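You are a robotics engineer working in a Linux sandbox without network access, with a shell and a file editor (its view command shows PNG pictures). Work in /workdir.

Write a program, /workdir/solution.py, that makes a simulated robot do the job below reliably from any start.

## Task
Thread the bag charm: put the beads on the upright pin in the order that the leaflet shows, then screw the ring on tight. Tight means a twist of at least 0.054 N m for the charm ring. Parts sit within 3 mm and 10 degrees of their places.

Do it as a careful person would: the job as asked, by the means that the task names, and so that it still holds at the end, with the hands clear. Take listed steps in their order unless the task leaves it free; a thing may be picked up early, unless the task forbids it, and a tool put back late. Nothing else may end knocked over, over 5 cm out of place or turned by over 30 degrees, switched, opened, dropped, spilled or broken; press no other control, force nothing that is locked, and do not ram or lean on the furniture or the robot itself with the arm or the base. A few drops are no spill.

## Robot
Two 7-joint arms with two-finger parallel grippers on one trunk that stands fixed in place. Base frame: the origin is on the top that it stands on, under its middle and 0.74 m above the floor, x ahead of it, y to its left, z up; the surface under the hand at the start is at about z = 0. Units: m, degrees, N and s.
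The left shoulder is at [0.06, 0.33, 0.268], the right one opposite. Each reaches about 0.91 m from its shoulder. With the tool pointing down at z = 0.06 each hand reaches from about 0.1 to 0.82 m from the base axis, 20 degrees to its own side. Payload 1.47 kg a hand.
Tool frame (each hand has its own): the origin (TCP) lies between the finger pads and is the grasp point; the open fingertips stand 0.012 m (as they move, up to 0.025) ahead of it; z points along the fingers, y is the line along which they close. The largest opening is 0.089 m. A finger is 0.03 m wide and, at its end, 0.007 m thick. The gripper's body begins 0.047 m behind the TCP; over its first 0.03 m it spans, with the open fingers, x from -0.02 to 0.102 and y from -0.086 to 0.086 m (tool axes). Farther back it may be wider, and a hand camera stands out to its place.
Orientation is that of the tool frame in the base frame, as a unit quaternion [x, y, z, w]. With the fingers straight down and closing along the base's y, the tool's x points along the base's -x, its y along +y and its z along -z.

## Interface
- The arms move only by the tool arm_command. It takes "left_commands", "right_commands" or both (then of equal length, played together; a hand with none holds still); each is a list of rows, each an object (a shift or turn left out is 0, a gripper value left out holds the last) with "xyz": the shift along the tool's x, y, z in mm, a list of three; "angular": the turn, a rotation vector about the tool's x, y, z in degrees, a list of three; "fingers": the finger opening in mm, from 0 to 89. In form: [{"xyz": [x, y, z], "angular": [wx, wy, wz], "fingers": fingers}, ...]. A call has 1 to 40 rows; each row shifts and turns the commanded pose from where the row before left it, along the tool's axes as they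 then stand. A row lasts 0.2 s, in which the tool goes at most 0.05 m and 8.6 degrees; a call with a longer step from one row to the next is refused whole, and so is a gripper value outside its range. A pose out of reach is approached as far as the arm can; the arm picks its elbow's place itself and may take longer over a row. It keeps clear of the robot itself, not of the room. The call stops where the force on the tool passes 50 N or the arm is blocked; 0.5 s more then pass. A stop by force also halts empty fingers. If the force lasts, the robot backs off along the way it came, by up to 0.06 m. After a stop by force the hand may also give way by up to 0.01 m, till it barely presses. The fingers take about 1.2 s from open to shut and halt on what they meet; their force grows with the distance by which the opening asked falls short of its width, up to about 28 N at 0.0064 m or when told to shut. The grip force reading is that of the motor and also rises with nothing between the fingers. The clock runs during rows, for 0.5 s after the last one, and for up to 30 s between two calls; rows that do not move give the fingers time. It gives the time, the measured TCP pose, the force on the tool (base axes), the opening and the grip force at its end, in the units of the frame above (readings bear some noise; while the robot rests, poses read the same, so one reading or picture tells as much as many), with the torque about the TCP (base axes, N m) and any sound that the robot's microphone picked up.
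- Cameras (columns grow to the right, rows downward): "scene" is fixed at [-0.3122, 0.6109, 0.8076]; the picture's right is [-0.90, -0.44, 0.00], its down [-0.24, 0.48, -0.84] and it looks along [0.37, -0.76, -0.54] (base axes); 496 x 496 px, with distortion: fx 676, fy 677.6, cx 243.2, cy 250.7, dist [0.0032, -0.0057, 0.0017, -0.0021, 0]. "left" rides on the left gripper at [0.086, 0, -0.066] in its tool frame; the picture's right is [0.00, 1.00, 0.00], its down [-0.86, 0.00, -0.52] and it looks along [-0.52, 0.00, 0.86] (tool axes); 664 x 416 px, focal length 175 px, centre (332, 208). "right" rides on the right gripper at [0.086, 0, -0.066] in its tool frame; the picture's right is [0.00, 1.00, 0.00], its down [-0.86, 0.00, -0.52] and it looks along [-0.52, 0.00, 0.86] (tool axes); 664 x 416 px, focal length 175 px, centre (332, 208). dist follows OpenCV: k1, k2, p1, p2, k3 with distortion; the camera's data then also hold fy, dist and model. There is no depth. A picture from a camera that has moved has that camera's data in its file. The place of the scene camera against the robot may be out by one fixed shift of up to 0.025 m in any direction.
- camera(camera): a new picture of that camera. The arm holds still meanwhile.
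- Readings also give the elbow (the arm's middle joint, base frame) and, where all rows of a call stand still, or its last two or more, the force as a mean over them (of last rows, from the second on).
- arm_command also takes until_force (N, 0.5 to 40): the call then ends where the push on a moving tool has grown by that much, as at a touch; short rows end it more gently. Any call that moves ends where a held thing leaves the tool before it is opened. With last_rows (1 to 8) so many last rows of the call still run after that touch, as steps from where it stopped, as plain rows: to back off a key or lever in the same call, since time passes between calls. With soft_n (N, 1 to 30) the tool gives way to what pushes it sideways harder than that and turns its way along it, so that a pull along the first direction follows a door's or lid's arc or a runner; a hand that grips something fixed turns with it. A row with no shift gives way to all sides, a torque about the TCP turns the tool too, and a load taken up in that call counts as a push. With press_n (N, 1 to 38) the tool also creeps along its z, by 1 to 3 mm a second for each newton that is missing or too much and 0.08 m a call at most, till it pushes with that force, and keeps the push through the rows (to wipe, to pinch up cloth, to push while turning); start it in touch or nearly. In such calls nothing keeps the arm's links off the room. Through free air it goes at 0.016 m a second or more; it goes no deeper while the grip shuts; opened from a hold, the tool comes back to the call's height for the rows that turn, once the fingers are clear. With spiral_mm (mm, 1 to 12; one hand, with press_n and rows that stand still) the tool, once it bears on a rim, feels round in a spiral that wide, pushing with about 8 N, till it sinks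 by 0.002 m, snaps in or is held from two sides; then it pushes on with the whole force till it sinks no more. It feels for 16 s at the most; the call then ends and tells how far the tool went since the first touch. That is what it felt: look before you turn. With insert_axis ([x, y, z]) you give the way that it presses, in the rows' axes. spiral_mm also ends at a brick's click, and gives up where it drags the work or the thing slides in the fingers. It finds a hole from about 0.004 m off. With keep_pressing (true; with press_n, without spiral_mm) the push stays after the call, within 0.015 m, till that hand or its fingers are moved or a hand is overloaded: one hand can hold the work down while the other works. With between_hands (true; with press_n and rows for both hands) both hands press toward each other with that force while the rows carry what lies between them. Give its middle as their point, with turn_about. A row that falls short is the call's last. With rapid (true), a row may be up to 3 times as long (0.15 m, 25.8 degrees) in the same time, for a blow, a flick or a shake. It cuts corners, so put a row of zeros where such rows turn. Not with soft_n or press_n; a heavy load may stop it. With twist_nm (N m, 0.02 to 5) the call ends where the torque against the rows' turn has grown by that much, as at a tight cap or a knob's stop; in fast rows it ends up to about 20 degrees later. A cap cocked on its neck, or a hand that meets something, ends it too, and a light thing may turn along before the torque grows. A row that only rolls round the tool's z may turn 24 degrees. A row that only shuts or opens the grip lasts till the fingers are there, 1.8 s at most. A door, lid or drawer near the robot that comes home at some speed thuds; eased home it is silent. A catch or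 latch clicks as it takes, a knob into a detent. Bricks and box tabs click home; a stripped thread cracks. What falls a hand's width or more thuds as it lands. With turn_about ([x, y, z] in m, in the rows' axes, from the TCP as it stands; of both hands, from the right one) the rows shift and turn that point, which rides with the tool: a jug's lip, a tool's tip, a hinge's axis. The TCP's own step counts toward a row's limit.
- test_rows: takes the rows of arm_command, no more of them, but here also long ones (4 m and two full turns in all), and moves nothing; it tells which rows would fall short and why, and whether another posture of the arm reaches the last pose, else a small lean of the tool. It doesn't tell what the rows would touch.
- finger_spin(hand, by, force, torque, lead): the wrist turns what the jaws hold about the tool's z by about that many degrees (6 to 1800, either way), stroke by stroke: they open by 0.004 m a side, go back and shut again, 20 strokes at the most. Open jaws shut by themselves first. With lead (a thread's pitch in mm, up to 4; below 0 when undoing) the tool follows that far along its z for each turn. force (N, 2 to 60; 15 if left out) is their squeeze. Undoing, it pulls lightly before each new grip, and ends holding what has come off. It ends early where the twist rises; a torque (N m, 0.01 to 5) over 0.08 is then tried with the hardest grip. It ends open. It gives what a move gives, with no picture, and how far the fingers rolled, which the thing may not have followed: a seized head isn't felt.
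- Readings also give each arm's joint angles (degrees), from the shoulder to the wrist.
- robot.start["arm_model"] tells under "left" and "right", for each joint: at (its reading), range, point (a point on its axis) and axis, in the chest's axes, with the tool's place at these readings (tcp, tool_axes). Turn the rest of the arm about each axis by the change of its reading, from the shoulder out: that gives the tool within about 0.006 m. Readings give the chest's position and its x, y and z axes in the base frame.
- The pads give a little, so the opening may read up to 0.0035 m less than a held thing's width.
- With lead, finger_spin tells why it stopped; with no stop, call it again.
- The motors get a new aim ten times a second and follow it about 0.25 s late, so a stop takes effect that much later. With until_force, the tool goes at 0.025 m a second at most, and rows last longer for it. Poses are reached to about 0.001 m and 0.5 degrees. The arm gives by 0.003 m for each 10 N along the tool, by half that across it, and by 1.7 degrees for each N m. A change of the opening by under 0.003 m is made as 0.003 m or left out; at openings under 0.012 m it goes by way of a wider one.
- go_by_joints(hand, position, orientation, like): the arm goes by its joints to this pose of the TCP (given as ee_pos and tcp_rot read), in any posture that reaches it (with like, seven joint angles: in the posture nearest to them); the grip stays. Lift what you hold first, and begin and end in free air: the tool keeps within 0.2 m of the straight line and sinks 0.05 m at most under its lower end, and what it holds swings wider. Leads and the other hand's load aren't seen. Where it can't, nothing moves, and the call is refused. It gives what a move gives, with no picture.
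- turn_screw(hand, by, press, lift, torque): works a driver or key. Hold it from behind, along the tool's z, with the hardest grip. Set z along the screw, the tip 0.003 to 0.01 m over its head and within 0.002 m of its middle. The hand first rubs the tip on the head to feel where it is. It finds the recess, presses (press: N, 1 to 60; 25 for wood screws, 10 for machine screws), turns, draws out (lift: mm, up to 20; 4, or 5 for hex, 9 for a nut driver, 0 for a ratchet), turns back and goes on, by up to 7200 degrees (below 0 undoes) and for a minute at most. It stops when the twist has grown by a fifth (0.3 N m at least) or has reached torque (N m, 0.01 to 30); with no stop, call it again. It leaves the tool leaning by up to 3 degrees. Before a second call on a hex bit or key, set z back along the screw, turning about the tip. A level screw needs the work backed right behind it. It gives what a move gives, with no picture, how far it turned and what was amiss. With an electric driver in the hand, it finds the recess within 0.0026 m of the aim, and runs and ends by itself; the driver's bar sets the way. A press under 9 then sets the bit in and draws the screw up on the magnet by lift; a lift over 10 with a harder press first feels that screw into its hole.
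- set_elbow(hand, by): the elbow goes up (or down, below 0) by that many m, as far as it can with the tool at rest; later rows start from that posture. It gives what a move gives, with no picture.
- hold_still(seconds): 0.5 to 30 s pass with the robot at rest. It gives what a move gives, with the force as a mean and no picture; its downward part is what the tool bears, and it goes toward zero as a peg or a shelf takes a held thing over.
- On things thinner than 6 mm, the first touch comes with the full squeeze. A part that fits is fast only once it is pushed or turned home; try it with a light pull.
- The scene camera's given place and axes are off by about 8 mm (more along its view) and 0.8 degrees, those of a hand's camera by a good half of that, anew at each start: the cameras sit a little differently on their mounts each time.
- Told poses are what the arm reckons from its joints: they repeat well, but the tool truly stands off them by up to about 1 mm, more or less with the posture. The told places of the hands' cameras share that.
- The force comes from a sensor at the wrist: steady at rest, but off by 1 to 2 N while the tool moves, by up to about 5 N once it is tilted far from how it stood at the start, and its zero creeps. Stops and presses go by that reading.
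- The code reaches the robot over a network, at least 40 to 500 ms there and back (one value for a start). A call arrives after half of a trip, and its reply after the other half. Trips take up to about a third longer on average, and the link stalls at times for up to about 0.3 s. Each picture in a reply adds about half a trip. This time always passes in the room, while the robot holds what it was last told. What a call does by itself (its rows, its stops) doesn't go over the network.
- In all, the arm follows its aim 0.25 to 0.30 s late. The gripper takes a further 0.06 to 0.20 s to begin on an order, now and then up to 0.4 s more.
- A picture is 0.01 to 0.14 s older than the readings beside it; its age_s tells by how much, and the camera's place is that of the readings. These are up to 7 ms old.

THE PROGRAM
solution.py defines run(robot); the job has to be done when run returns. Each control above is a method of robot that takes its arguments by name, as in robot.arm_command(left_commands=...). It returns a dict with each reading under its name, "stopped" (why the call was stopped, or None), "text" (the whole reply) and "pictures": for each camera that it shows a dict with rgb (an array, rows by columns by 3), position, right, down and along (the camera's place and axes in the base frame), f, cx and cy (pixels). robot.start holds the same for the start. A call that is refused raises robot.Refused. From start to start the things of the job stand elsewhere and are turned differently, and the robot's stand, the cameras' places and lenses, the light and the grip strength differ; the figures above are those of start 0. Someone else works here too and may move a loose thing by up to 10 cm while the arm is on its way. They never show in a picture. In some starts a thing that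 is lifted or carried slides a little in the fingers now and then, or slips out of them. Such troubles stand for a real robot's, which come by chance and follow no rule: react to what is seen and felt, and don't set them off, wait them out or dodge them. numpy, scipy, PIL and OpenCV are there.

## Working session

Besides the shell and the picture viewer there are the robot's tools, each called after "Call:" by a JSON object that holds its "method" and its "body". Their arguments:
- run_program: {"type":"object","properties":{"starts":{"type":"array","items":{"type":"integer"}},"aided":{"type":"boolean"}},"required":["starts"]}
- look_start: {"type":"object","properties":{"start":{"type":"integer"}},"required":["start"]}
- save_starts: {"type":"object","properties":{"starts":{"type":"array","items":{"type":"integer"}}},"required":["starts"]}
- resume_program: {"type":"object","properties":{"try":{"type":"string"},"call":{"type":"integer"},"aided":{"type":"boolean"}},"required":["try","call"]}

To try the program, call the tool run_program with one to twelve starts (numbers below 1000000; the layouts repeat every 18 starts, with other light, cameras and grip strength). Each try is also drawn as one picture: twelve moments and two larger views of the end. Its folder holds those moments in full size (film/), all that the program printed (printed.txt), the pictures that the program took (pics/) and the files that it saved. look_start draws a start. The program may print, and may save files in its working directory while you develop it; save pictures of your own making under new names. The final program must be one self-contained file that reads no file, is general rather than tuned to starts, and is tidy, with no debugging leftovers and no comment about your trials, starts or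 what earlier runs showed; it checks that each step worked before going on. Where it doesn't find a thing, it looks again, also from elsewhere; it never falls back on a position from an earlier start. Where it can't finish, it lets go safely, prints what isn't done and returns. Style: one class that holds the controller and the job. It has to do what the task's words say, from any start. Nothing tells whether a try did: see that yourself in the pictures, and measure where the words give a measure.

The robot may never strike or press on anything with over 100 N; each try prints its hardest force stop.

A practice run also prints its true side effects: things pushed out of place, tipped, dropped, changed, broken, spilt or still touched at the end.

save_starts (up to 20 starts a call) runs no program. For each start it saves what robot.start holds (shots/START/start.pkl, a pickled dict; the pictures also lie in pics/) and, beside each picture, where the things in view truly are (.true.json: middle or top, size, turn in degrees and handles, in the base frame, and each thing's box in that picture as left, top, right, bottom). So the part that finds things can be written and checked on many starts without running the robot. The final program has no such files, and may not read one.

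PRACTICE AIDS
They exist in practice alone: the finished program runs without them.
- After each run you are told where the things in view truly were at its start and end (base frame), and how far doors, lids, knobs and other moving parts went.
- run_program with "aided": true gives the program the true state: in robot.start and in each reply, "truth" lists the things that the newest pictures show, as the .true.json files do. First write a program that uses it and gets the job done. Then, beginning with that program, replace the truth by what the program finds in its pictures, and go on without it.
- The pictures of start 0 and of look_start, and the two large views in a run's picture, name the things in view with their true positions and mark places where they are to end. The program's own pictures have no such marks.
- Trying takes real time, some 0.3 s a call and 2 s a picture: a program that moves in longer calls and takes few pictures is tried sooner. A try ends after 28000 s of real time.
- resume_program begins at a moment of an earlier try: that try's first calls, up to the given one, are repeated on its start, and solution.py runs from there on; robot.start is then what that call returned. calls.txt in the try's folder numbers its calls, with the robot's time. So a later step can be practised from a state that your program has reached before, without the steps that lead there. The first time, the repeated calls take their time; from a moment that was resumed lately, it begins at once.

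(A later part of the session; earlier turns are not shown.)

```bash
cd /workdir && ls && wc -l src/*.py dev/spy.py && cat src/a_head.py src/b_plan.py
```

```text
dev
pics
runs
shots
solution.py
src
start0
summ.py
   85 src/a_head.py
  339 src/b_plan.py
  362 src/c_see.py
  367 src/d_job.py
   61 dev/spy.py
 1214 total
"""Thread the bag charm: beads onto the pin in the leaflet's order, then screw the ring on.

Parts are taken with the hand leaning by 45 degrees, between the lowest corners of the
fingertips (the "toe"). The hand's camera then looks straight down on what is held, and
the hand can follow a bead all the way down the pin. Lengths are in m, angles in degrees.
"""
import cv2
import numpy as np
from scipy import ndimage, optimize
from scipy.spatial import cKDTree
from scipy.spatial.transform import Rotation

HANDS = ("left", "right")
OTHER = {"left": "right", "right": "left"}
UP = np.array([0.0, 0.0, 1.0])

# The hand.
LEAN = 45.0
TOE = np.array([-0.015, 0.0, 0.0245])
TOE_LIFT = 0.0015
OPENING = 0.026
TRAVEL_Z, SURVEY_Z = 0.19, 0.32

# The arm as balls (link, x, y, z from the shoulder, radius) in its folded posture.
FOLDED = np.array([0, 0, 0, 180, 0, 0, 0.0])
ARM_BALLS = np.array([
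    (1, -0.01, 0.09, 0.0, 0.052), (1, -0.01, 0.07, 0.06, 0.052), (1, -0.01, 0.03, 0.12, 0.052),
    (2, 0.0, 0.0, 0.18, 0.05), (2, 0.02, 0.0, 0.24, 0.05), (2, 0.052, 0.0, 0.293, 0.058),
    (3, 0.052, -0.06, 0.293, 0.05), (3, 0.09, -0.055, 0.24, 0.05), (3, 0.12, -0.02, 0.17, 0.05),
    (4, 0.13, 0.0, 0.1, 0.045), (4, 0.13, 0.045, 0.03, 0.045), (4, 0.13, 0.05, -0.05, 0.045),
    (5, 0.13, -0.005, -0.05, 0.048), (5, 0.206, 0.0, -0.04, 0.046), (5, 0.206, 0.0, -0.1, 0.042)])
PEDESTAL_BALLS = 5

# The parts: width and height.
SIZE = {"gold": (0.014, 0.008), "ring": (0.014, 0.033), "pink": (0.013, 0.013),
        "yellow": (0.013, 0.013), "teal": (0.016, 0.014), "white": (0.016, 0.014),
        "purple": (0.016, 0.014), "red": (0.016, 0.014), "black": (0.016, 0.014)}
HOLE = 0.0055
HUES = {"red": 357, "gold": 41, "yellow": 52, "teal": 186, "purple": 266, "pink": 335}
SQUARE = ("pink", "yellow")
LOOP_Z, LOOP_OPENING, LOOP_GRIP = 0.156, 0.034, np.array([0.0, 0.0, 0.0185])
TIGHT = 0.054

# The station, about the pin: x along the mats, y towards the leaflet.
MAT_TOP, BLOCK_TOP, COLLAR_TOP, PIN_TOP = 0.006, 0.03, 0.033, 0.14
BLOCK = (0.0, 0.0, 0.032, 0.023)
MATS = ((-0.125, -0.02, 0.045, 0.07), (0.125, -0.02, 0.045, 0.07))
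PEGS = np.array([(x + dx, y + dy, MAT_TOP + 0.004) for x, y, _, _ in MATS
                 for dx in (-0.025, 0.025) for dy in (-0.05, 0.0, 0.05)])
OTHER_LEAFLETS, BACK_LIMIT = 0.19, 0.44

# The leaflet's face, from the middle of its lower edge: its size and the lines between its panels.
LEAFLET_TOP, LEAFLET_SLOPE = 0.265, 60.0
COLUMNS = np.linspace(-0.202, 0.202, 5)
ROWS = np.linspace(0.2725, 0.012, 4)
BEAD_PANELS = range(1, 9)

# Parts are sought on a level this far over their feet; fine strips are sampled in these steps.
MAP_LIFT, STRIP_STEP = 0.007, 0.0002


class CharmThreader:
    """The controller and the job."""

    def __init__(self, robot):
        self.robot = robot
        self.now = dict(robot.start)
        self.random = np.random.default_rng(0)
        self.arm, self.mount = {}, {}
        for hand in HANDS:
            self.load_arm(hand)
            self.calibrate(hand)
        self.hand = None
        self.held = None
        self.threaders = HANDS
        self.station = None
        self.leaflet = None
        self.parts = []
        self.lookouts = []
        self.stack_top = COLLAR_TOP

    @property
    def pin(self):
        """The pin's tip, in the middle of its play."""
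        return np.r_[self.station[:2], PIN_TOP]

    # ------------------------------------------------------------------ geometry

    @staticmethod
    def level(heading):
        """The level unit vector with this heading."""
        turn = np.radians(heading)
        return np.stack([np.cos(turn), np.sin(turn), 0 * turn], -1)

    @staticmethod
    def bearing(vector):
        return np.degrees(np.arctan2(vector[..., 1], vector[..., 0]))

    @staticmethod
    def wrap(angle, period=360.0):
        return (angle + period / 2) % period - period / 2

    def stance(self, point, heading, lean=LEAN, held=TOE):
        """The tool pose that has the tool's point `held` at `point`, leaning towards `heading`."""
        ahead, c, s = self.level(heading), np.cos(np.radians(lean)), np.sin(np.radians(lean))
        x, z = c * ahead + s * UP, s * ahead - c * UP
        axes = np.column_stack([x, np.cross(z, x), z])
        return point - axes @ held, axes

    @staticmethod
    def finger_reach(opening):
        """How far the fingertips stand ahead of the TCP; they swing on 55 mm links."""
        return np.sqrt(0.055 ** 2 - (opening / 2 - 0.009) ** 2) - 0.0305

    # ------------------------------------------------------------------ kinematics

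    def load_arm(self, hand):
        """Restate the robot's arm model for the folded posture."""
        model, chest = self.robot.start["arm_model"][hand], np.array(self.now["chest position"])
        axes = np.array(model["axis"])
        arm = self.arm[hand] = {
            "at": np.array(model["at"]), "range": np.array(model["range"]),
            "point": np.array(model["point"]) + chest,
            "axis": axes / np.linalg.norm(axes, axis=1, keepdims=True),
            "tcp": np.array(model["tcp"]) + chest, "tool": np.array(model["tool_axes"]).T}
        folded = self.forward(hand, FOLDED[None])
        arm.update({key: folded[key][0] for key in ("point", "axis", "tcp", "tool")}, at=FOLDED)

    def forward(self, hand, joints):
        """Joint places and axes, link turns and the tool pose, for each row of joint angles."""
        arm, count = self.arm[hand], len(joints)
        turn, shift = np.tile(np.eye(3), (count, 1, 1)), np.zeros((count, 3))
        points, axes, turns = [], [], []
        for point, axis, angle in zip(arm["point"], arm["axis"], np.radians(joints - arm["at"]).T):
            points.append(turn @ point + shift)
            axes.append(turn @ axis)
            cross, angle = np.cross(np.eye(3), axis), angle[:, None, None]
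            turn = turn @ (np.eye(3) + np.sin(angle) * cross + (1 - np.cos(angle)) * (cross @ cross))
            shift = points[-1] - turn @ point
            turns.append(turn)
        return {"point": np.stack(points, 1), "axis": np.stack(axes, 1), "turn": np.stack(turns, 1),
                "tcp": turn @ arm["tcp"] + shift, "tool": turn @ arm["tool"]}

    def inverse(self, hand, joints, places, tools, steps):
        """Move each row of joint angles to its tool pose; also tells which rows got there."""
        low, high = self.arm[hand]["range"].T
        for _ in range(steps):
            state = self.forward(hand, joints)
            twist = Rotation.from_matrix(tools @ state["tool"].transpose(0, 2, 1)).as_rotvec()
            error = np.hstack([places - state["tcp"], 0.25 * twist])
            lever = state["tcp"][:, None] - state["point"]
            effect = np.concatenate([np.cross(state["axis"], lever), 0.25 * state["axis"]], 2)
            normal = effect.transpose(0, 2, 1) @ effect + 1e-4 * np.eye(6)
            step = np.degrees(effect @ np.linalg.solve(normal, error[..., None]))[..., 0]
            step /= np.maximum(1, np.abs(step).max(1, keepdims=True) / 20)
            joints = np.clip(joints + step, low, high)
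        return joints, np.linalg.norm(error, axis=1) < 0.002

    # ------------------------------------------------------------------ clearance

    def hand_balls(self, opening):
        """The hand as balls (x, y, z in the tool's axes, radius); the fingers' come last."""
        half, tip = opening / 2, self.finger_reach(opening)
        balls = [(0, 0, -0.16, 0.042), (0, 0, -0.108, 0.06), (0.086, 0, -0.068, 0.02),
                 (0.065, 0, -0.1, 0.018), (-0.045, 0, -0.1, 0.022), (-0.045, 0, -0.125, 0.022)]
        for side in (1, -1):
            balls += [(0, side * (half / 2 + 0.036), -0.062, 0.021),
                      (0, side * (half + 0.018), tip - 0.064, 0.02)]
        for side in (1, -1):
            balls += [(x, side * (half + radius), tip - back, radius)
                      for back, radius in ((0.003, 0.0038), (0.01, 0.004), (0.018, 0.0045),
                                           (0.028, 0.006), (0.04, 0.008))
                      for x in np.linspace(radius - 0.016, 0.016 - radius, 4)]
        return np.array(balls)

    def body(self, hand, joints, opening):
        """Centres and radii of the balls of arm and hand, for each row of joint angles."""
        arm, state, balls = self.arm[hand], self.forward(hand, joints), self.hand_balls(opening)
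        link = ARM_BALLS[:, 0].astype(int)
        local = ARM_BALLS[:, 1:4] + arm["point"][0] - arm["point"][link]
        links = state["point"][:, link] + np.einsum("nkij,kj->nki", state["turn"][:, link], local)
        tool = state["tcp"][:, None] + balls[:, :3] @ state["tool"].transpose(0, 2, 1)
        return np.concatenate([links, tool], 1), np.r_[ARM_BALLS[:, 4], balls[:, 3]]

    def robot_posts(self):
        """The pedestals, the shoulders and the mast, as upright cylinders (x, y, radius, bottom, top)."""
        shapes = [(0.018, 0.062, 0.036, 0.1), (0.0, 0.048, 0.1, 0.2), (0.0, 0.062, 0.2, 0.33)]
        return np.array([(arm["point"][0, 0] + ahead, arm["point"][0, 1], *shape)
                         for ahead, *shape in shapes for arm in self.arm.values()]
                        + [(0.0, 0.0, 0.045, 0.0, 1.5), (0.0, 0.0, 0.07, 0.0, 0.1)])

    def pin_posts(self):
        return np.array([(*self.pin[:2], radius, 0.0, top)
                         for radius, top in ((0.036, BLOCK_TOP), (0.008, self.stack_top), (0.003, PIN_TOP))])

    def posts(self, but=None):
        """The job's things as upright cylinders. The mats and the part `but` only mark known ground."""
        posts = [(x, y, 0.06, -1, -1) for x, y, _ in self.placed(np.array(MATS)[:, :3], self.station)[0]]
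        for part in self.parts:
            top = -1 if part is but else part["at"][2] + SIZE[part["kind"]][1]
            posts.append((*part["at"][:2], 0.012 if part["kind"] == "ring" else 0.0085, -1, top))
        return np.vstack([self.pin_posts(), posts])

    @staticmethod
    def post_distance(points, posts):
        """Distance from each point to each post, and its level part."""
        x, y, z = (points[..., i, None] for i in range(3))
        out = np.hypot(x - posts[:, 0], y - posts[:, 1]) - posts[:, 2]
        over = np.maximum(posts[:, 3] - z, z - posts[:, 4])
        return np.where((out > 0) & (over > 0), np.hypot(out, over), np.maximum(out, over)), out

    def leaflet_distance(self, points, frame):
        """Distance to a leaflet with this frame, and to all that stands in line with it or behind it."""
        slope = np.radians(LEAFLET_SLOPE)
        normal = np.cos(slope) * UP - np.sin(slope) * self.level(frame[2] + 90)
        return np.maximum((points - [frame[0], frame[1], 0]) @ normal, points[..., 2] - LEAFLET_TOP)

    def room_distance(self, centres, radii, but):
        """Distance from the centres to the room. Away from the known things it counts as tall."""
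        z = centres[..., 2]
        if self.leaflet is None:
            return np.minimum(self.post_distance(centres, self.robot_posts())[0].min(-1), z - LEAFLET_TOP - 0.015)
        distance, out = self.post_distance(centres, np.vstack([self.robot_posts(), self.posts(but)]))
        floor = np.clip(0.7 * (out.min(-1) - 0.1), np.where(radii > 0.01, 0.0, -1.0), LEAFLET_TOP)
        back = self.level(self.station[2] + 90)
        return np.minimum.reduce([distance.min(-1), z - floor, BACK_LIMIT - (centres - self.pin) @ back,
                                  self.leaflet_distance(centres, self.leaflet) - 0.006,
                                  self.leaflet_distance(centres, self.station + OTHER_LEAFLETS * back)])

    def gaps(self, hand, joints, opening, but=None, keep_off=None):
        """Each ball's gap to the nearest obstacle, for each row of joint angles; and the balls' radii."""
        centres, radii = self.body(hand, joints, opening)
        distance = self.room_distance(centres, radii, but)
        distance[:, :PEDESTAL_BALLS - 1] = 1.0
        far = len(ARM_BALLS) - 4
        own = np.linalg.norm(centres[:, far:, None] - centres[:, None, :PEDESTAL_BALLS], axis=3)
        distance[:, far:] = np.minimum(distance[:, far:], (own - radii[:PEDESTAL_BALLS]).min(2) - 0.02)
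        if keep_off is not None:
            distance = np.minimum(distance, keep_off.query(centres)[0] - 0.05)
        return distance - radii, radii

    # ------------------------------------------------------------------ planning

    def postures(self, hand, routes):
        """Many ways to follow the routes: the route's number and the joint angles at its poses."""
        arm, seeds = self.arm[hand], max(12, 300 // len(routes))
        number = np.repeat(np.arange(len(routes)), seeds)
        places = np.array([[pose[0] for pose in route["poses"]] for route in routes])[number]
        tools = np.array([[pose[1] for pose in route["poses"]] for route in routes])[number]
        sense = np.sign(arm["axis"][0, 2])
        outward = self.bearing(places[:, 0] - 0.25 * tools[:, 0, :, 2] - arm["point"][0])
        swivel = self.random.uniform(-110, 110, len(number))
        roll = outward - self.bearing(tools[:, 0, :, 0]) + self.random.uniform(-40, 40, len(number))
        joints = np.tile([0, 0, 0, 120, 0, 70, 0.0], (len(number), 1))
        joints[:, [0, 2, 6]] = sense * self.wrap(np.column_stack([outward + swivel, -swivel, roll]))
        joints[:, 1] = self.random.uniform(-50, 50, len(number))
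        joints[::seeds] = self.now[hand + "_joint angles"]
        good, path = np.ones(len(number), bool), []
        for i in range(places.shape[1]):
            joints, there = self.inverse(hand, joints, places[:, i], tools[:, i], 8 if i else 25)
            good &= there
            path.append(joints)
        return number[good], np.stack(path, 1)[good]

    def plans(self, hand, routes, opening, but=None, keep_off=None):
        """The ways in which this hand can get to a route and follow it, each with its cost."""
        balls = self.hand_balls(opening)
        routes = [route for route in routes if all(
            (self.room_distance(place + balls[:, :3] @ tool.T, balls[:, 3], but) > balls[:, 3]).all()
            for place, tool in route["poses"])]
        if not routes:
            return []
        number, path = self.postures(hand, routes)
        if not len(number):
            return []
        start, (low, high) = np.array(self.now[hand + "_joint angles"]), self.arm[hand]["range"].T
        free = np.divide(*self.gaps(hand, path.reshape(-1, 7), opening, but, keep_off))
        free = free.reshape(*path.shape[:2], -1).min(1)
        slack = np.minimum(path - low, high - path)
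        slack[..., 3] = np.minimum(slack[..., 3], (path[..., 3] - 25) / 2)
        elbow = self.forward(hand, path[:, 0])["point"][:, 3, 2] - self.arm[hand]["point"][0, 2]
        cost = (np.exp(-5 * free).sum(1) + np.exp(-slack.min(1) / 6).sum(1)
                + 30 * (0.3 - elbow) ** 2 + (path[:, 0, 2] / 200) ** 2
                + 0.002 * np.abs(np.diff(path, axis=1))[..., :6].max(2, initial=0).sum(1)
                + 0.002 * np.abs(path[:, 0] - start).max(1)
                + np.array([route["cost"] for route in routes])[number])
        found = []
        for i in [i for i in np.argsort(cost) if free[i].min() > 0][:30]:
            way = self.way(hand, path[i, 0], but)
            if way is not None:
                found.append({"hand": hand, "route": routes[number[i]], "cost": cost[i],
                              "way": way, "path": path[i]})
                if len(found) == 3:
                    break
        return found

    def way(self, hand, goal, but):
        """Joint angles from the present ones to the goal, with a clear straight way between them."""
        start = np.array(self.now[hand + "_joint angles"])
        state = self.forward(hand, np.array([(start + goal) / 2, goal]).repeat(2, axis=0))
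        raised, _ = self.inverse(hand, np.array([(start + goal) / 2, goal]).repeat(2, axis=0),
                                 state["tcp"] + np.outer([0.08, 0.18] * 2, UP), state["tool"], 10)
        for way in [[start, goal]] + [[start, via, goal] for via in raised]:
            gaps, _ = self.gaps(hand, self.between(way, 2), self.now[hand + "_grip_width"], but)
            if (gaps >= np.minimum(0.02, np.minimum(gaps[0], gaps[-1]) - 0.004)).all():
                return way
        return None

    @staticmethod
    def between(way, step):
        """The way's joint angles, at most `step` degrees apart."""
        return np.vstack([way[0]] + [np.linspace(a, b, 2 + int(np.abs(b - a).max() / step))[1:]
                                     for a, b in zip(way, way[1:])])

    def go_to(self, hands, routes, opening, but=None):
        """Bring the best-placed hand to the first pose of the best route, and return that route."""
        plans = [plan for hand in hands for plan in self.plans(hand, routes, opening, but)]
        for plan in sorted(plans, key=lambda p: p["cost"] + 0.2 * (p["hand"] != self.hand)):
            if self.make_way(plan) and self.swing(plan["hand"], plan["way"]):
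                self.hand = plan["hand"]
                return plan["route"]
        return None

    def make_way(self, plan):
        """Take the idle arm out of the space that the plan sweeps, and from over the pin."""
        idle = OTHER[plan["hand"]]
        centres, radii = self.body(plan["hand"], np.vstack([self.between(plan["way"], 12), plan["path"]]), OPENING)
        over_pin = self.pin * [1, 1, 0] + np.outer(np.arange(0.15, 0.6, 0.03), UP)
        taken = cKDTree(np.vstack([centres[:, radii > 0.015].reshape(-1, 3), over_pin]))
        opening = self.now[idle + "_grip_width"]
        centres, radii = self.body(idle, np.array([self.now[idle + "_joint angles"]]), opening)
        if (taken.query(centres[0])[0] - radii).min() > 0.07:
            return True
        shoulder = self.arm[idle]["point"][0]
        heading = self.bearing(self.pose(idle)[1][:, 0])
        routes = [{"cost": 0.0, "poses": [self.stance(
            shoulder + out * self.level(np.sign(shoulder[1]) * side) + 0.06 * UP, heading + turn, lean)]}
            for out in (0.3, 0.42) for side in (-40, 0, 40, 80, 110)
            for turn in (-40, 0, 40) for lean in (10, LEAN)]
        return any(self.swing(idle, away["way"])
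                   for away in self.plans(idle, routes, opening, keep_off=taken))

    # ------------------------------------------------------------------ motion

    def pose(self, hand=None):
        hand = hand or self.hand
        return np.array(self.now[hand + "_ee_pos"]), Rotation.from_quat(self.now[hand + "_tcp_rot"]).as_matrix()

    def where(self, held=TOE):
        """Where a point of the working hand is."""
        place, tool = self.pose()
        return place + tool @ held

    def heading(self):
        return self.bearing(self.pose()[1][:, 1]) + 90

    def reading(self, name):
        return np.array(self.now[f"{self.hand}_{name}"])

    def swing(self, hand, way):
        """Go by the joints, in hops short enough to stay on the way that was checked."""
        hops = self.between(way, 70)[1:]
        state = self.forward(hand, hops)
        for like, place, tool in zip(hops, state["tcp"], state["tool"]):
            try:
                self.now.update(self.robot.go_by_joints(
                    hand=hand, position=place.tolist(), like=like.tolist(),
                    orientation=Rotation.from_matrix(tool).as_quat().tolist()))
            except self.robot.Refused:
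                return False
            if self.now["stopped"]:
                return False
        return True

    def command(self, rows, **options):
        """Play rows with the working hand; True unless something stopped them."""
        for first in range(0, len(rows), 40):
            self.now.update(self.robot.arm_command(
                **{self.hand + "_commands": rows[first:first + 40]}, **options))
            if self.now["stopped"]:
                return False
        return True

    def move(self, *poses, step=0.02, **options):
        """Go through the poses in straight lines; True if the hand got to the last."""
        rows, (place, tool) = [], self.pose()
        for goal, goal_tool in poses:
            shift, twist = goal - place, Rotation.from_matrix(tool.T @ goal_tool).as_rotvec()
            count = 1 + int(max(np.linalg.norm(shift) / step, np.degrees(np.linalg.norm(twist)) / 6))
            for i in range(count):
                axes = tool @ Rotation.from_rotvec(twist * i / count).as_matrix()
                rows.append({"xyz": (1000 * shift @ axes / count).tolist(),
                             "angular": (np.degrees(twist) / count).tolist()})
            place, tool = goal, goal_tool
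        return self.command(rows, **options) and np.linalg.norm(self.pose()[0] - place) < 0.003

    def shift(self, by, **options):
        place, tool = self.pose()
        return self.move((place + by, tool), **options)

    def feel_down(self, depth, step=0.001):
        """Lower the hand gently; True if it met something."""
        self.shift(-depth * UP, step=step, until_force=3)
        return bool(self.now["stopped"])

    def settle(self, place, tool, side):
        """Come onto a pose from one side, more exactly than one move does; gives the level error."""
        for _ in range(3):
            self.move((place + 0.002 * side, tool), (place, tool), step=0.0015)
            error = np.linalg.norm((self.pose()[0] - place)[:2])
            if error < 0.0005:
                break
        return error

    def rise(self, height=TRAVEL_Z):
        return self.shift(max(0.0, height - self.where()[2]) * UP)

    def fingers(self, opening):
        self.command([{"fingers": 1000 * opening}])
        return float(self.reading("grip_width"))

    def holds(self):
        """True while the fingers are shut on the part that they took."""
        return self.held is not None and -0.003 < self.reading("grip_width") - SIZE[self.held["kind"]][0] < 0.0012
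```

```bash
cd /workdir && cat src/c_see.py
```

```text
    # ------------------------------------------------------------------ pictures

    @staticmethod
    def pixels(view, points):
        """Where the points show in a view: column and row."""
        seen = (points - view["position"]) @ view["axes"]
        return view["f"] * seen[..., :2] / np.maximum(seen[..., 2:], 1e-3) + [view["cx"] - 0.5, view["cy"] - 0.5]

    @staticmethod
    def rays(view, pixels):
        """The directions in which a view's pixels look."""
        slopes = (pixels - [view["cx"] - 0.5, view["cy"] - 0.5]) / view["f"]
        return slopes @ view["axes"].T[:2] + view["axes"][:, 2]

    @staticmethod
    def sample(image, pixels):
        return ndimage.map_coordinates(image, [pixels[..., 1], pixels[..., 0]], order=1, cval=np.nan)

    def beside(self, image, ends, offsets, count=8):
        """Samples along lines between pixels, one array for each offset to the lines' left."""
        first, run = ends[..., :1, :], np.diff(ends, axis=-2)
        left = run[..., ::-1] * [1, -1] / (np.linalg.norm(run, axis=-1, keepdims=True) + 1e-9)
        line = first + run * (np.arange(count)[:, None] + 0.5) / count
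        return np.array([self.sample(image, line + offset * left) for offset in offsets])

    def contrast(self, image, ends, gaps, full):
        """How much brighter the image is left of each line than right of it, from -1 to 1."""
        step = self.beside(image, ends, gaps) - self.beside(image, ends, np.negative(gaps))
        return np.nan_to_num(np.tanh(step / full)).mean((0, -1))

    def fit(self, score, guesses, spread, rounds=14):
        """The best numbers near the guesses and their score, by a random search that narrows."""
        best = np.atleast_2d(guesses)
        for narrowing in 0.72 ** np.arange(rounds):
            noise = narrowing * np.multiply(spread, self.random.normal(size=(240, len(spread))))
            tries = np.vstack([best, best[self.random.integers(len(best), size=240)] + noise])
            scores = score(tries)
            best = tries[np.argsort(-scores)[:8]]
        return best[0], scores.max()

    def calibrate(self, hand):
        """Find how the hand's camera sits on its mount, from the outline of the fingertips."""
        picture, (place, tool) = self.robot.start["pictures"][hand], self.pose(hand)
        opening = self.now[hand + "_grip_width"]
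        edges = np.array([[(-15.4, 0, -30), (-15.4, 0, -3)], [(-13, 0, 0), (11, 0, 0)],
                          [(14, 2.5, 0), (14, 6.5, 0)], [(14, 7.5, -1), (14, 7.5, -15)]]) / 1000
        edges += [0, opening / 2, self.finger_reach(opening)]
        edges = np.vstack([edges, edges[:, ::-1] * [1, -1, 1]])
        position = (picture["position"] - place) @ tool
        axes = tool.T @ np.column_stack([picture[name] for name in ("right", "down", "along")])
        grey = ndimage.gaussian_filter(picture["rgb"].mean(2), 0.7)

        def score(errors):
            rolled = Rotation.from_rotvec(errors[:, 3:] * axes[:, 2]).as_matrix() @ axes
            view = dict(picture, position=position + errors[:, None, None, :3], axes=rolled[:, None])
            return self.contrast(grey, self.pixels(view, edges), (1, 1.5, 5), 80).mean(1)

        error, _ = self.fit(score, np.zeros(4), (0.005, 0.005, 0.006, 0.01), 18)
        roll = Rotation.from_rotvec(error[3] * axes[:, 2]).as_matrix()
        self.mount[hand] = position + error[:3], roll @ axes

    def develop(self, picture, camera):
        """Make a view of a picture: true pose, even colours, and blanks where the robot is in the way."""
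        view = dict(picture, axes=np.column_stack([picture[name] for name in ("right", "down", "along")]))
        if camera in HANDS:
            (place, tool), (position, axes) = self.pose(camera), self.mount[camera]
            view.update(position=place + tool @ position, axes=tool @ axes)
        rgb = cv2.GaussianBlur(picture["rgb"].astype(np.float32), (0, 0), 0.6) + 1
        tints = (rgb / rgb.mean(2, keepdims=True))[(rgb.min(2) > 40) & (rgb.max(2) < 200)][::20]
        cast = np.median(tints, axis=0)
        for _ in range(5):
            cast = np.average(tints, axis=0, weights=1 / (((tints - cast) ** 2).sum(1) + 0.002) ** 2)
        view.update(self.layers(rgb / cast))
        view["blank"] = np.where(self.behind_robot(view, camera), np.nan, 0.0)
        return view

    @staticmethod
    def layers(rgb):
        rgb = np.nan_to_num(rgb, nan=1.0).astype(np.float32)
        return {"rgb": rgb, "hsv": cv2.cvtColor(rgb, cv2.COLOR_RGB2HSV), "light": np.log(rgb.mean(2))}

    def colours_at(self, view, points):
        pixels = self.pixels(view, points)
        return np.stack([self.sample(view["rgb"][..., i], pixels) for i in range(3)], -1)

    def behind_robot(self, view, camera):
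        """Marks the pixels that show the robot itself."""
        height, width = view["rgb"].shape[:2]
        rays = self.rays(view, np.stack(np.meshgrid(np.arange(1.5, width, 4), np.arange(1.5, height, 4)), -1))
        rays /= np.linalg.norm(rays, axis=2, keepdims=True)
        balls = [(x, y, z, 0.046) for x, y in self.robot_posts()[2:4, :2] for z in np.arange(0.03, 0.3, 0.03)]
        for hand in HANDS:
            centres, radii = self.body(hand, np.array([self.now[hand + "_joint angles"]]), self.now[hand + "_grip_width"])
            keep = (radii < 0.01) | (np.arange(len(radii)) < len(ARM_BALLS)) | (hand != camera)
            balls += list(np.column_stack([centres[0], radii])[keep])
        offsets, radii = np.array(balls)[:, :3] - view["position"], np.array(balls)[:, 3]
        hidden = (rays @ offsets.T > np.sqrt(np.abs((offsets ** 2).sum(1) - radii ** 2))).any(2)
        if camera in HANDS:
            hidden[int(0.7 * len(hidden)):, int(0.2 * width / 4):int(0.8 * width / 4)] = True
        return cv2.resize(hidden.astype(np.uint8), (width, height)) > 0

    def look(self):
        return self.develop(self.robot.camera(camera=self.hand)["pictures"][self.hand], self.hand)

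    @staticmethod
    def tinted(view, hue, within, saturation):
        """How well each pixel has this hue and at least this saturation, from 0 to 1."""
        off = np.abs((view["hsv"][..., 0] - hue + 180) % 360 - 180)
        return np.clip(3 - 2 * off / within, 0, 1) * np.clip(view["hsv"][..., 1] / saturation, 0, 1) ** 2

    # ------------------------------------------------------------------ station and leaflet

    def placed(self, points, frames):
        """Points given in each of the frames (x, y, heading), in the base frame."""
        x, y, heading = np.reshape(np.transpose(frames), (3, -1) + (1,) * (np.ndim(points) - 1))
        return (points[..., :1] * self.level(heading) + points[..., 1:2] * self.level(heading + 90)
                + points[..., 2:] * UP + np.stack([x, y, 0 * x], -1))

    def box_outline(self, view, frames, box, top):
        """The outline of a flat box of the station as lines between pixels, for each frame."""
        corners = np.array([(box[0] + x * box[2], box[1] + y * box[3], top)
                            for x, y in ((1, -1), (1, 1), (-1, 1), (-1, -1), (1, -1))])
        ends = self.placed(np.stack([corners[:-1], corners[1:]], 1), frames)
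        facing = np.cross(view["position"] - ends[:, :, 0], ends[:, :, 1] - ends[:, :, 0])[..., 2] > 0
        ends[facing, :, 2] = 0.0
        return self.pixels(view, ends)

    def fit_station(self, views, guesses, spread):
        """The station's frame near the guesses: a wooden block between two dark mats. And its score."""
        layers = [(view, self.tinted(view, 30, 14, 0.35) + view["blank"], view["blank"] - view["light"])
                  for view in views]

        def score(frames):
            block = mats = 0.0
            for view, wood, dark in layers:
                block += self.contrast(wood, self.box_outline(view, frames, BLOCK, BLOCK_TOP), (1, 4), 1.0).mean(1)
                for mat in MATS:
                    mats += self.contrast(dark, self.box_outline(view, frames, mat, MAT_TOP), (1, 4), 0.3).mean(1)
            return np.maximum(block, 0.01) * (0.2 * len(views) + mats) / len(views) ** 2

        return self.fit(score, guesses, (spread, spread, 600 * spread))

    def find_station(self, view):
        """The likeliest frame of the station in a view, and its score."""
        grid = np.stack(np.meshgrid(np.arange(-0.3, 1, 0.005), np.arange(-1.1, 1.1, 0.005), [0.02]), -1)[:, :, 0]
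        wood = np.nan_to_num(self.sample(self.tinted(view, 30, 14, 0.35) + view["blank"], self.pixels(view, grid)))
        spot = ndimage.gaussian_filter(wood, 3) - 1.5 * ndimage.gaussian_filter(wood, 11)
        peaks = spot == ndimage.maximum_filter(spot, 15)
        return max((self.fit_station([view], [(x, y, turn) for turn in range(0, 360, 10)], 0.01)
                    for x, y, _ in grid[peaks][np.argsort(-spot[peaks])[:3]]), key=lambda found: found[1])

    def on_leaflet(self, across, up, frames):
        """Points of the leaflet's face in the base frame, for each frame of its lower edge."""
        slope = np.radians(LEAFLET_SLOPE)
        return self.placed(np.stack([across, up * np.cos(slope), up * np.sin(slope)], -1), frames)

    def fit_leaflet(self, views, guesses):
        """The leaflet's frame near the guesses, and its score.

        It is known by the lines between its panels and by the gold disc in the last one.
        """
        lines = np.array([[(x, ROWS[0]), (x, ROWS[-1])] for x in COLUMNS]
                         + [[(x, y), (0.0, y)] for y in ROWS[:-1] for x in COLUMNS[[0, -1]]])
        disc = 0.02 * self.level(np.arange(0, 360, 45)) + [COLUMNS[-2:].mean(), ROWS[-2:].mean() - 0.006, 0]
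        golds = [self.tinted(view, 42, 8, 0.45) + view["blank"] for view in views]
        for blur, spread in ((4, 0.012), (1.2, 0.004)):
            layers = [self.thin_lines(view, blur) for view in views]

            def score(frames):
                ends, total = self.on_leaflet(lines[..., 0], lines[..., 1], frames), 0.0
                spots = self.on_leaflet(disc[:, 0], disc[:, 1], frames)
                for view, layer, gold in zip(views, layers, golds):
                    pixels = self.pixels(view, ends)
                    turn = np.exp(-2j * np.radians(self.bearing(np.diff(pixels, axis=-2))))
                    total += np.nan_to_num((self.beside(layer, pixels, [0], 16)[0] * turn).real).mean((1, 2))
                    total += 0.04 * np.nan_to_num(self.sample(gold, self.pixels(view, spots))).mean(1)
                return total

            guesses, quality = self.fit(score, guesses, (spread, spread, 200 * spread), 8)
        return guesses, quality

    @staticmethod
    def thin_lines(view, blur):
        """Thin dark lines as complex numbers: how clear they are, and twice their direction."""
        xx, yy, xy = (ndimage.gaussian_filter(view["light"], 1.2, order=order) for order in ((0, 2), (2, 0), (1, 1)))
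        turn = yy - xx - 2j * xy
        depth = ndimage.grey_closing(view["light"], size=7) - view["light"]
        lines = turn / (np.abs(turn) + 0.005) * np.tanh(depth / 0.06) * (xx + yy > 0)
        return ndimage.gaussian_filter(lines, blur) + view["blank"]

    def find_leaflet(self, views):
        """Search for the leaflet behind the mats."""
        across, back, turn = np.mgrid[-0.25:0.25:0.02, 0.03:0.3:0.015, -32:33:4].reshape(3, -1)
        places = self.placed(np.column_stack([across, back, 0 * turn]), self.station)[0]
        return self.fit_leaflet(views, np.column_stack([places[:, :2], self.station[2] + turn]))

    def colour_name(self, rgb, paper):
        """The bead colour that this is, beside paper of that colour."""
        hue, saturation, value = self.layers(rgb[None, None])["hsv"][0, 0]
        if saturation < 0.22:
            return "white" if value > 0.55 * paper.mean() else "black"
        return min(HUES, key=lambda kind: abs(self.wrap(hue - HUES[kind])))

    def panel_spots(self, panel):
        """Where a panel shows its bead, in the drawing and in the corner, and then bare paper."""
        right, top = COLUMNS[panel % 4 + 1], ROWS[panel // 4]
        across, up = np.mgrid[-0.003:0.0031:0.0015, -0.002:0.0021:0.002].reshape(2, 1, -1)
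        across = across + right - np.array([[0.0505], [0.0105], [0.025]])
        return self.on_leaflet(across, up + top - np.array([[0.0335], [0.009], [0.04]]), self.leaflet)[0]

    def read_panel(self, views, panel):
        """The bead in a panel of the leaflet, or None unless sharp views agree on it."""
        (*spots, paper), votes = self.panel_spots(panel), {}
        for view in views:
            for spot in spots:
                pixels = self.pixels(view, np.vstack([spot, paper]))
                if np.isfinite(self.sample(view["blank"], pixels)).all():
                    name = self.colour_name(*np.median(self.colours_at(view, np.array([spot, paper])), axis=1))
                    sharpness = np.linalg.eigvalsh(np.cov(pixels[:len(spot)].T))[0]
                    votes[name] = votes.get(name, 0.0) + min(sharpness, 1.5)
        best = max(votes, key=votes.get, default=None)
        return best if best and 4 * votes[best] - 3 * sum(votes.values()) > 0.6 else None

    # ------------------------------------------------------------------ parts

    def ground_at(self, point):
        """The height of what a part at this point stands on."""
        x, y = self.level(self.station[2] + np.array([0, 90])) @ (point - self.pin)
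        return MAT_TOP if any(abs(x - m[0]) < m[2] + 0.001 and abs(y - m[1]) < m[3] + 0.001 for m in MATS) else 0.0

    def in_sight(self, eye, points):
        """Which of the points neither the leaflet, the pin nor a post of the robot hides from the eye."""
        line = points + np.linspace(0.0, 0.9, 40)[:, None, None] * (eye - points)
        posts = np.vstack([self.robot_posts(), self.pin_posts()])
        clear = self.post_distance(line, posts)[0].min(-1) > 0
        if self.leaflet is not None:
            clear &= self.leaflet_distance(line, self.leaflet) > 0.004
        return clear.all(0)

    def solids(self, kind, yaw):
        """A part as convex clouds of points, about the middle of its foot."""
        width, height = SIZE[kind]
        rim = self.level(np.arange(0, 360, 20))
        if kind in SQUARE:
            rim = np.sqrt(2) * self.level(yaw + np.arange(45, 360, 90))
        elif kind == "ring":
            spokes = self.level(np.arange(0, 361, 30))
            loop = 0.0097 * (spokes[:, :1] * self.level(yaw) + spokes[:, 1:2] * UP) + 0.0215 * UP
            wire = loop[:, None] + 0.0018 * rim
            return [np.vstack([width / 2 * rim, width / 2 * rim + 0.01 * UP]), *np.hstack([wire[:-1], wire[1:]])]
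        elif kind != "gold":
            return [np.vstack([np.sqrt(width ** 2 / 4 - z ** 2) * rim + (height / 2 + z) * UP
                               for z in np.linspace(-height / 2, height / 2, 7)])]
        return [np.vstack([width / 2 * rim, width / 2 * rim + height * UP])]

    def silhouette(self, kind, yaw, eye):
        """How a part covers the level MAP_LIFT over its foot, in mm, seen from an eye that far from the foot."""
        canvas = np.zeros((4 * 65, 4 * 65), np.uint8)
        clouds = [(cloud, 255) for cloud in self.solids(kind, yaw)]
        if kind != "ring":
            clouds.append((HOLE / 2 * self.level(np.arange(0, 360, 30)) + SIZE[kind][1] * UP, 0))
        for cloud, shade in clouds:
            flat = eye[:2] + (cloud - eye)[:, :2] * (eye[2] - MAP_LIFT) / (eye[2] - cloud[:, 2:])
            cv2.fillConvexPoly(canvas, cv2.convexHull(np.int32(16 * (4000 * flat + 129.5))), shade, shift=4)
        shape = cv2.resize(canvas, (65, 65), interpolation=cv2.INTER_AREA) / np.float32(255)
        return cv2.GaussianBlur(shape, (0, 0), 5.5 * np.linalg.norm(eye))

    def kinds_by_colour(self, rgb, around):
        """The kinds of part that may have this colour on that ground, each with a bonus to its likeness."""
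        hue, saturation, value = self.layers(rgb[None, None])["hsv"][0, 0]
        if value < 0.75 * around and saturation < 0.25:
            return {"black": 0.0}
        if saturation < 0.13:
            return {"white" if value < min(2.5 * around, 205) else "gold": 0.0}
        name = min(HUES, key=lambda kind: abs(self.wrap(hue - HUES[kind])))
        if name not in ("gold", "yellow"):
            return {name: 0.0}
        yellowness = min((hue - 44.5) / 3, (saturation - 0.42) / 0.1)
        return {"gold": 0.0, "ring": 0.0, "yellow": 0.04 * np.clip(yellowness, -1, 1)}

    def match(self, view, patch, foot, kinds):
        """The kind, place and yaw of the part that best explains a patch of a level map about this foot."""
        eye, found = view["position"] - foot, []
        for kind, bonus in kinds.items():
            for yaw in range(0, 180 if kind == "ring" else 90 if kind in SQUARE else 1, 5):
                shape = self.silhouette(kind, yaw, eye)
                overlap = cv2.matchTemplate(patch, shape, cv2.TM_CCORR) / np.linalg.norm(shape) / np.linalg.norm(patch)
                row, column = np.add(np.unravel_index(overlap[1:-1, 1:-1].argmax(), overlap[2:, 2:].shape), 1)
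                near = overlap[row - 1:row + 2, column - 1:column + 2]
                nudge = [(c - a) / max(2 * (2 * b - a - c), 1e-4) for a, b, c in (near[1], near[:, 1])]
                shift = np.clip(nudge, -1, 1) + [column, row] - len(overlap) // 2
                found.append({"kind": kind, "yaw": yaw, "at": foot + np.r_[shift, 0] / 1000,
                              "range": np.linalg.norm(eye), "likeness": near[1, 1] + bonus})
        best = max(found, key=lambda part: part["likeness"])
        rival = max([part["likeness"] for part in found if part["kind"] != best["kind"]], default=0.0)
        return dict(best, lead=min(best["likeness"] - rival, 0.03))

    def find_parts(self, view, middle, reach=250):
        """The parts that a view shows within `reach` mm of the middle."""
        steps = np.arange(-reach - 40, reach + 41) / 1000
        grid = middle * [1, 1, 0] + np.stack(np.meshgrid(steps, steps, [MAT_TOP + MAP_LIFT]), -1)[:, :, 0]
        flat = self.layers(self.colours_at(view, grid))
        seen = np.isfinite(self.sample(view["blank"], self.pixels(view, grid)))
        maps = [(flat["light"], 0.08, 90), (-flat["light"] - flat["hsv"][..., 1], 0.2, 90)]
        maps += [(self.tinted(flat, hue, within, 0.12) * np.sqrt(np.ptp(flat["rgb"], axis=2) / 60), 0.25, 55)
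                 for hue, within in ((48, 22), (186, 25), (266, 25), (346, 20))]
        circle, found = self.level(np.arange(0, 360, 18))[:, :2], []
        for shown, least, closed in maps:
            spot = cv2.GaussianBlur(shown, (0, 0), 4) - cv2.GaussianBlur(shown, (0, 0), 8)
            peaks = (spot == ndimage.maximum_filter(spot, 15)) & (spot > least / 2) & seen
            for row, column in np.argwhere(peaks[40:-40, 40:-40]) + 40:
                inner, outer = (tuple(np.rint([row, column] + radius * circle).astype(int).T) for radius in (4.7, 12))
                inside, outside = np.percentile(shown[inner], 30), np.percentile(shown[outer], closed)
                ray = grid[row, column] - view["position"]
                if inside - outside < least or not seen[outer].all() or np.hypot(*ray[:2]) > -ray[2]:
                    continue
                foot = grid[row, column] + ray * (self.ground_at(grid[row, column]) - MAT_TOP) / ray[2] - MAP_LIFT * UP
                if self.in_sight(view["position"], grid[inner]).all():
                    patch = self.cut_out(shown[row - 40:row + 41, column - 40:column + 41], inside, outside)
                    kinds = self.kinds_by_colour(np.median(flat["rgb"][inner], 0), np.percentile(flat["rgb"][outer], 30))
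                    found.append(self.match(view, patch, foot, kinds))
        found = sorted((part for part in found if part["likeness"] > 0.85), key=lambda part: -part["likeness"])
        return [part for i, part in enumerate(found)
                if all(np.linalg.norm(part["at"] - better["at"]) > 0.013 for better in found[:i])]

    @staticmethod
    def cut_out(window, inside, outside):
        """The blob in the middle of a window, scaled from the level outside it to the level inside."""
        patch = np.clip((window - outside) / (inside - outside), 0, 1.2)
        blobs, _ = ndimage.label(cv2.GaussianBlur(patch, (0, 0), 1.5) > 0.35)
        own = blobs == np.bincount(blobs[35:46, 35:46].ravel(), minlength=2)[1:].argmax() + 1
        return np.float32(patch * ndimage.binary_dilation(ndimage.binary_fill_holes(own), iterations=3) + 1e-6)

    def slopes(self, view, points):
        """The edges met along the last axis of a grid of points STRIP_STEP apart, by colour, from -1 to 1."""
        shades = np.log(self.colours_at(view, points))
        return np.tanh(np.nan_to_num(ndimage.gaussian_filter1d(shades, 1.5, axis=-2, order=1)) / 0.04)

    def pin_offset(self, view):
        """The level direction across a view of the pin, how far along it the pin's end stands, and how surely.

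        The end, with a bead close under it, is the line about which the view is most like its mirror image.
        """
        across = self.level(self.bearing(self.pin - view["position"]) + 90)
        up, out = STRIP_STEP * np.mgrid[-110:20:3, -80:81][..., None]
        edges = ndimage.gaussian_filter1d(self.slopes(view, self.pin + up * UP + out * across), 2, axis=0)
        columns = np.arange(-30, 31)
        reach = 45 if self.stack_top > PIN_TOP - 0.035 else 14
        likeness = -np.sum([edges[:, 80 + columns - k] * edges[:, 80 + columns + k] for k in range(2, reach)], 0)
        likeness = likeness.mean((0, 2)) * np.exp(-(columns / 45) ** 2)
        return across, columns[likeness.argmax()] * STRIP_STEP, likeness.max()

    def roundness(self, view, aheads):
        """How well the edges between the fingers run round each of these places ahead of the toe."""
        heading = self.heading()
        angles, radii = np.add.outer([0, 180], np.arange(-66, 67, 6)), STRIP_STEP * np.arange(8, 46)[:, None]
        between = np.abs(np.sin(np.radians(angles)))[..., None, None] * radii < 0.006
        middles = self.where() + MAP_LIFT * UP + aheads[:, None] * self.level(heading)
        edges = self.slopes(view, middles[:, None, None, None] + self.level(heading + angles)[:, :, None] * radii)
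        front, back = ((edges * between).sum(2) / between.sum(1)).transpose(1, 0, 2, 3)
        return (front * back).mean(2).sum(1)
```

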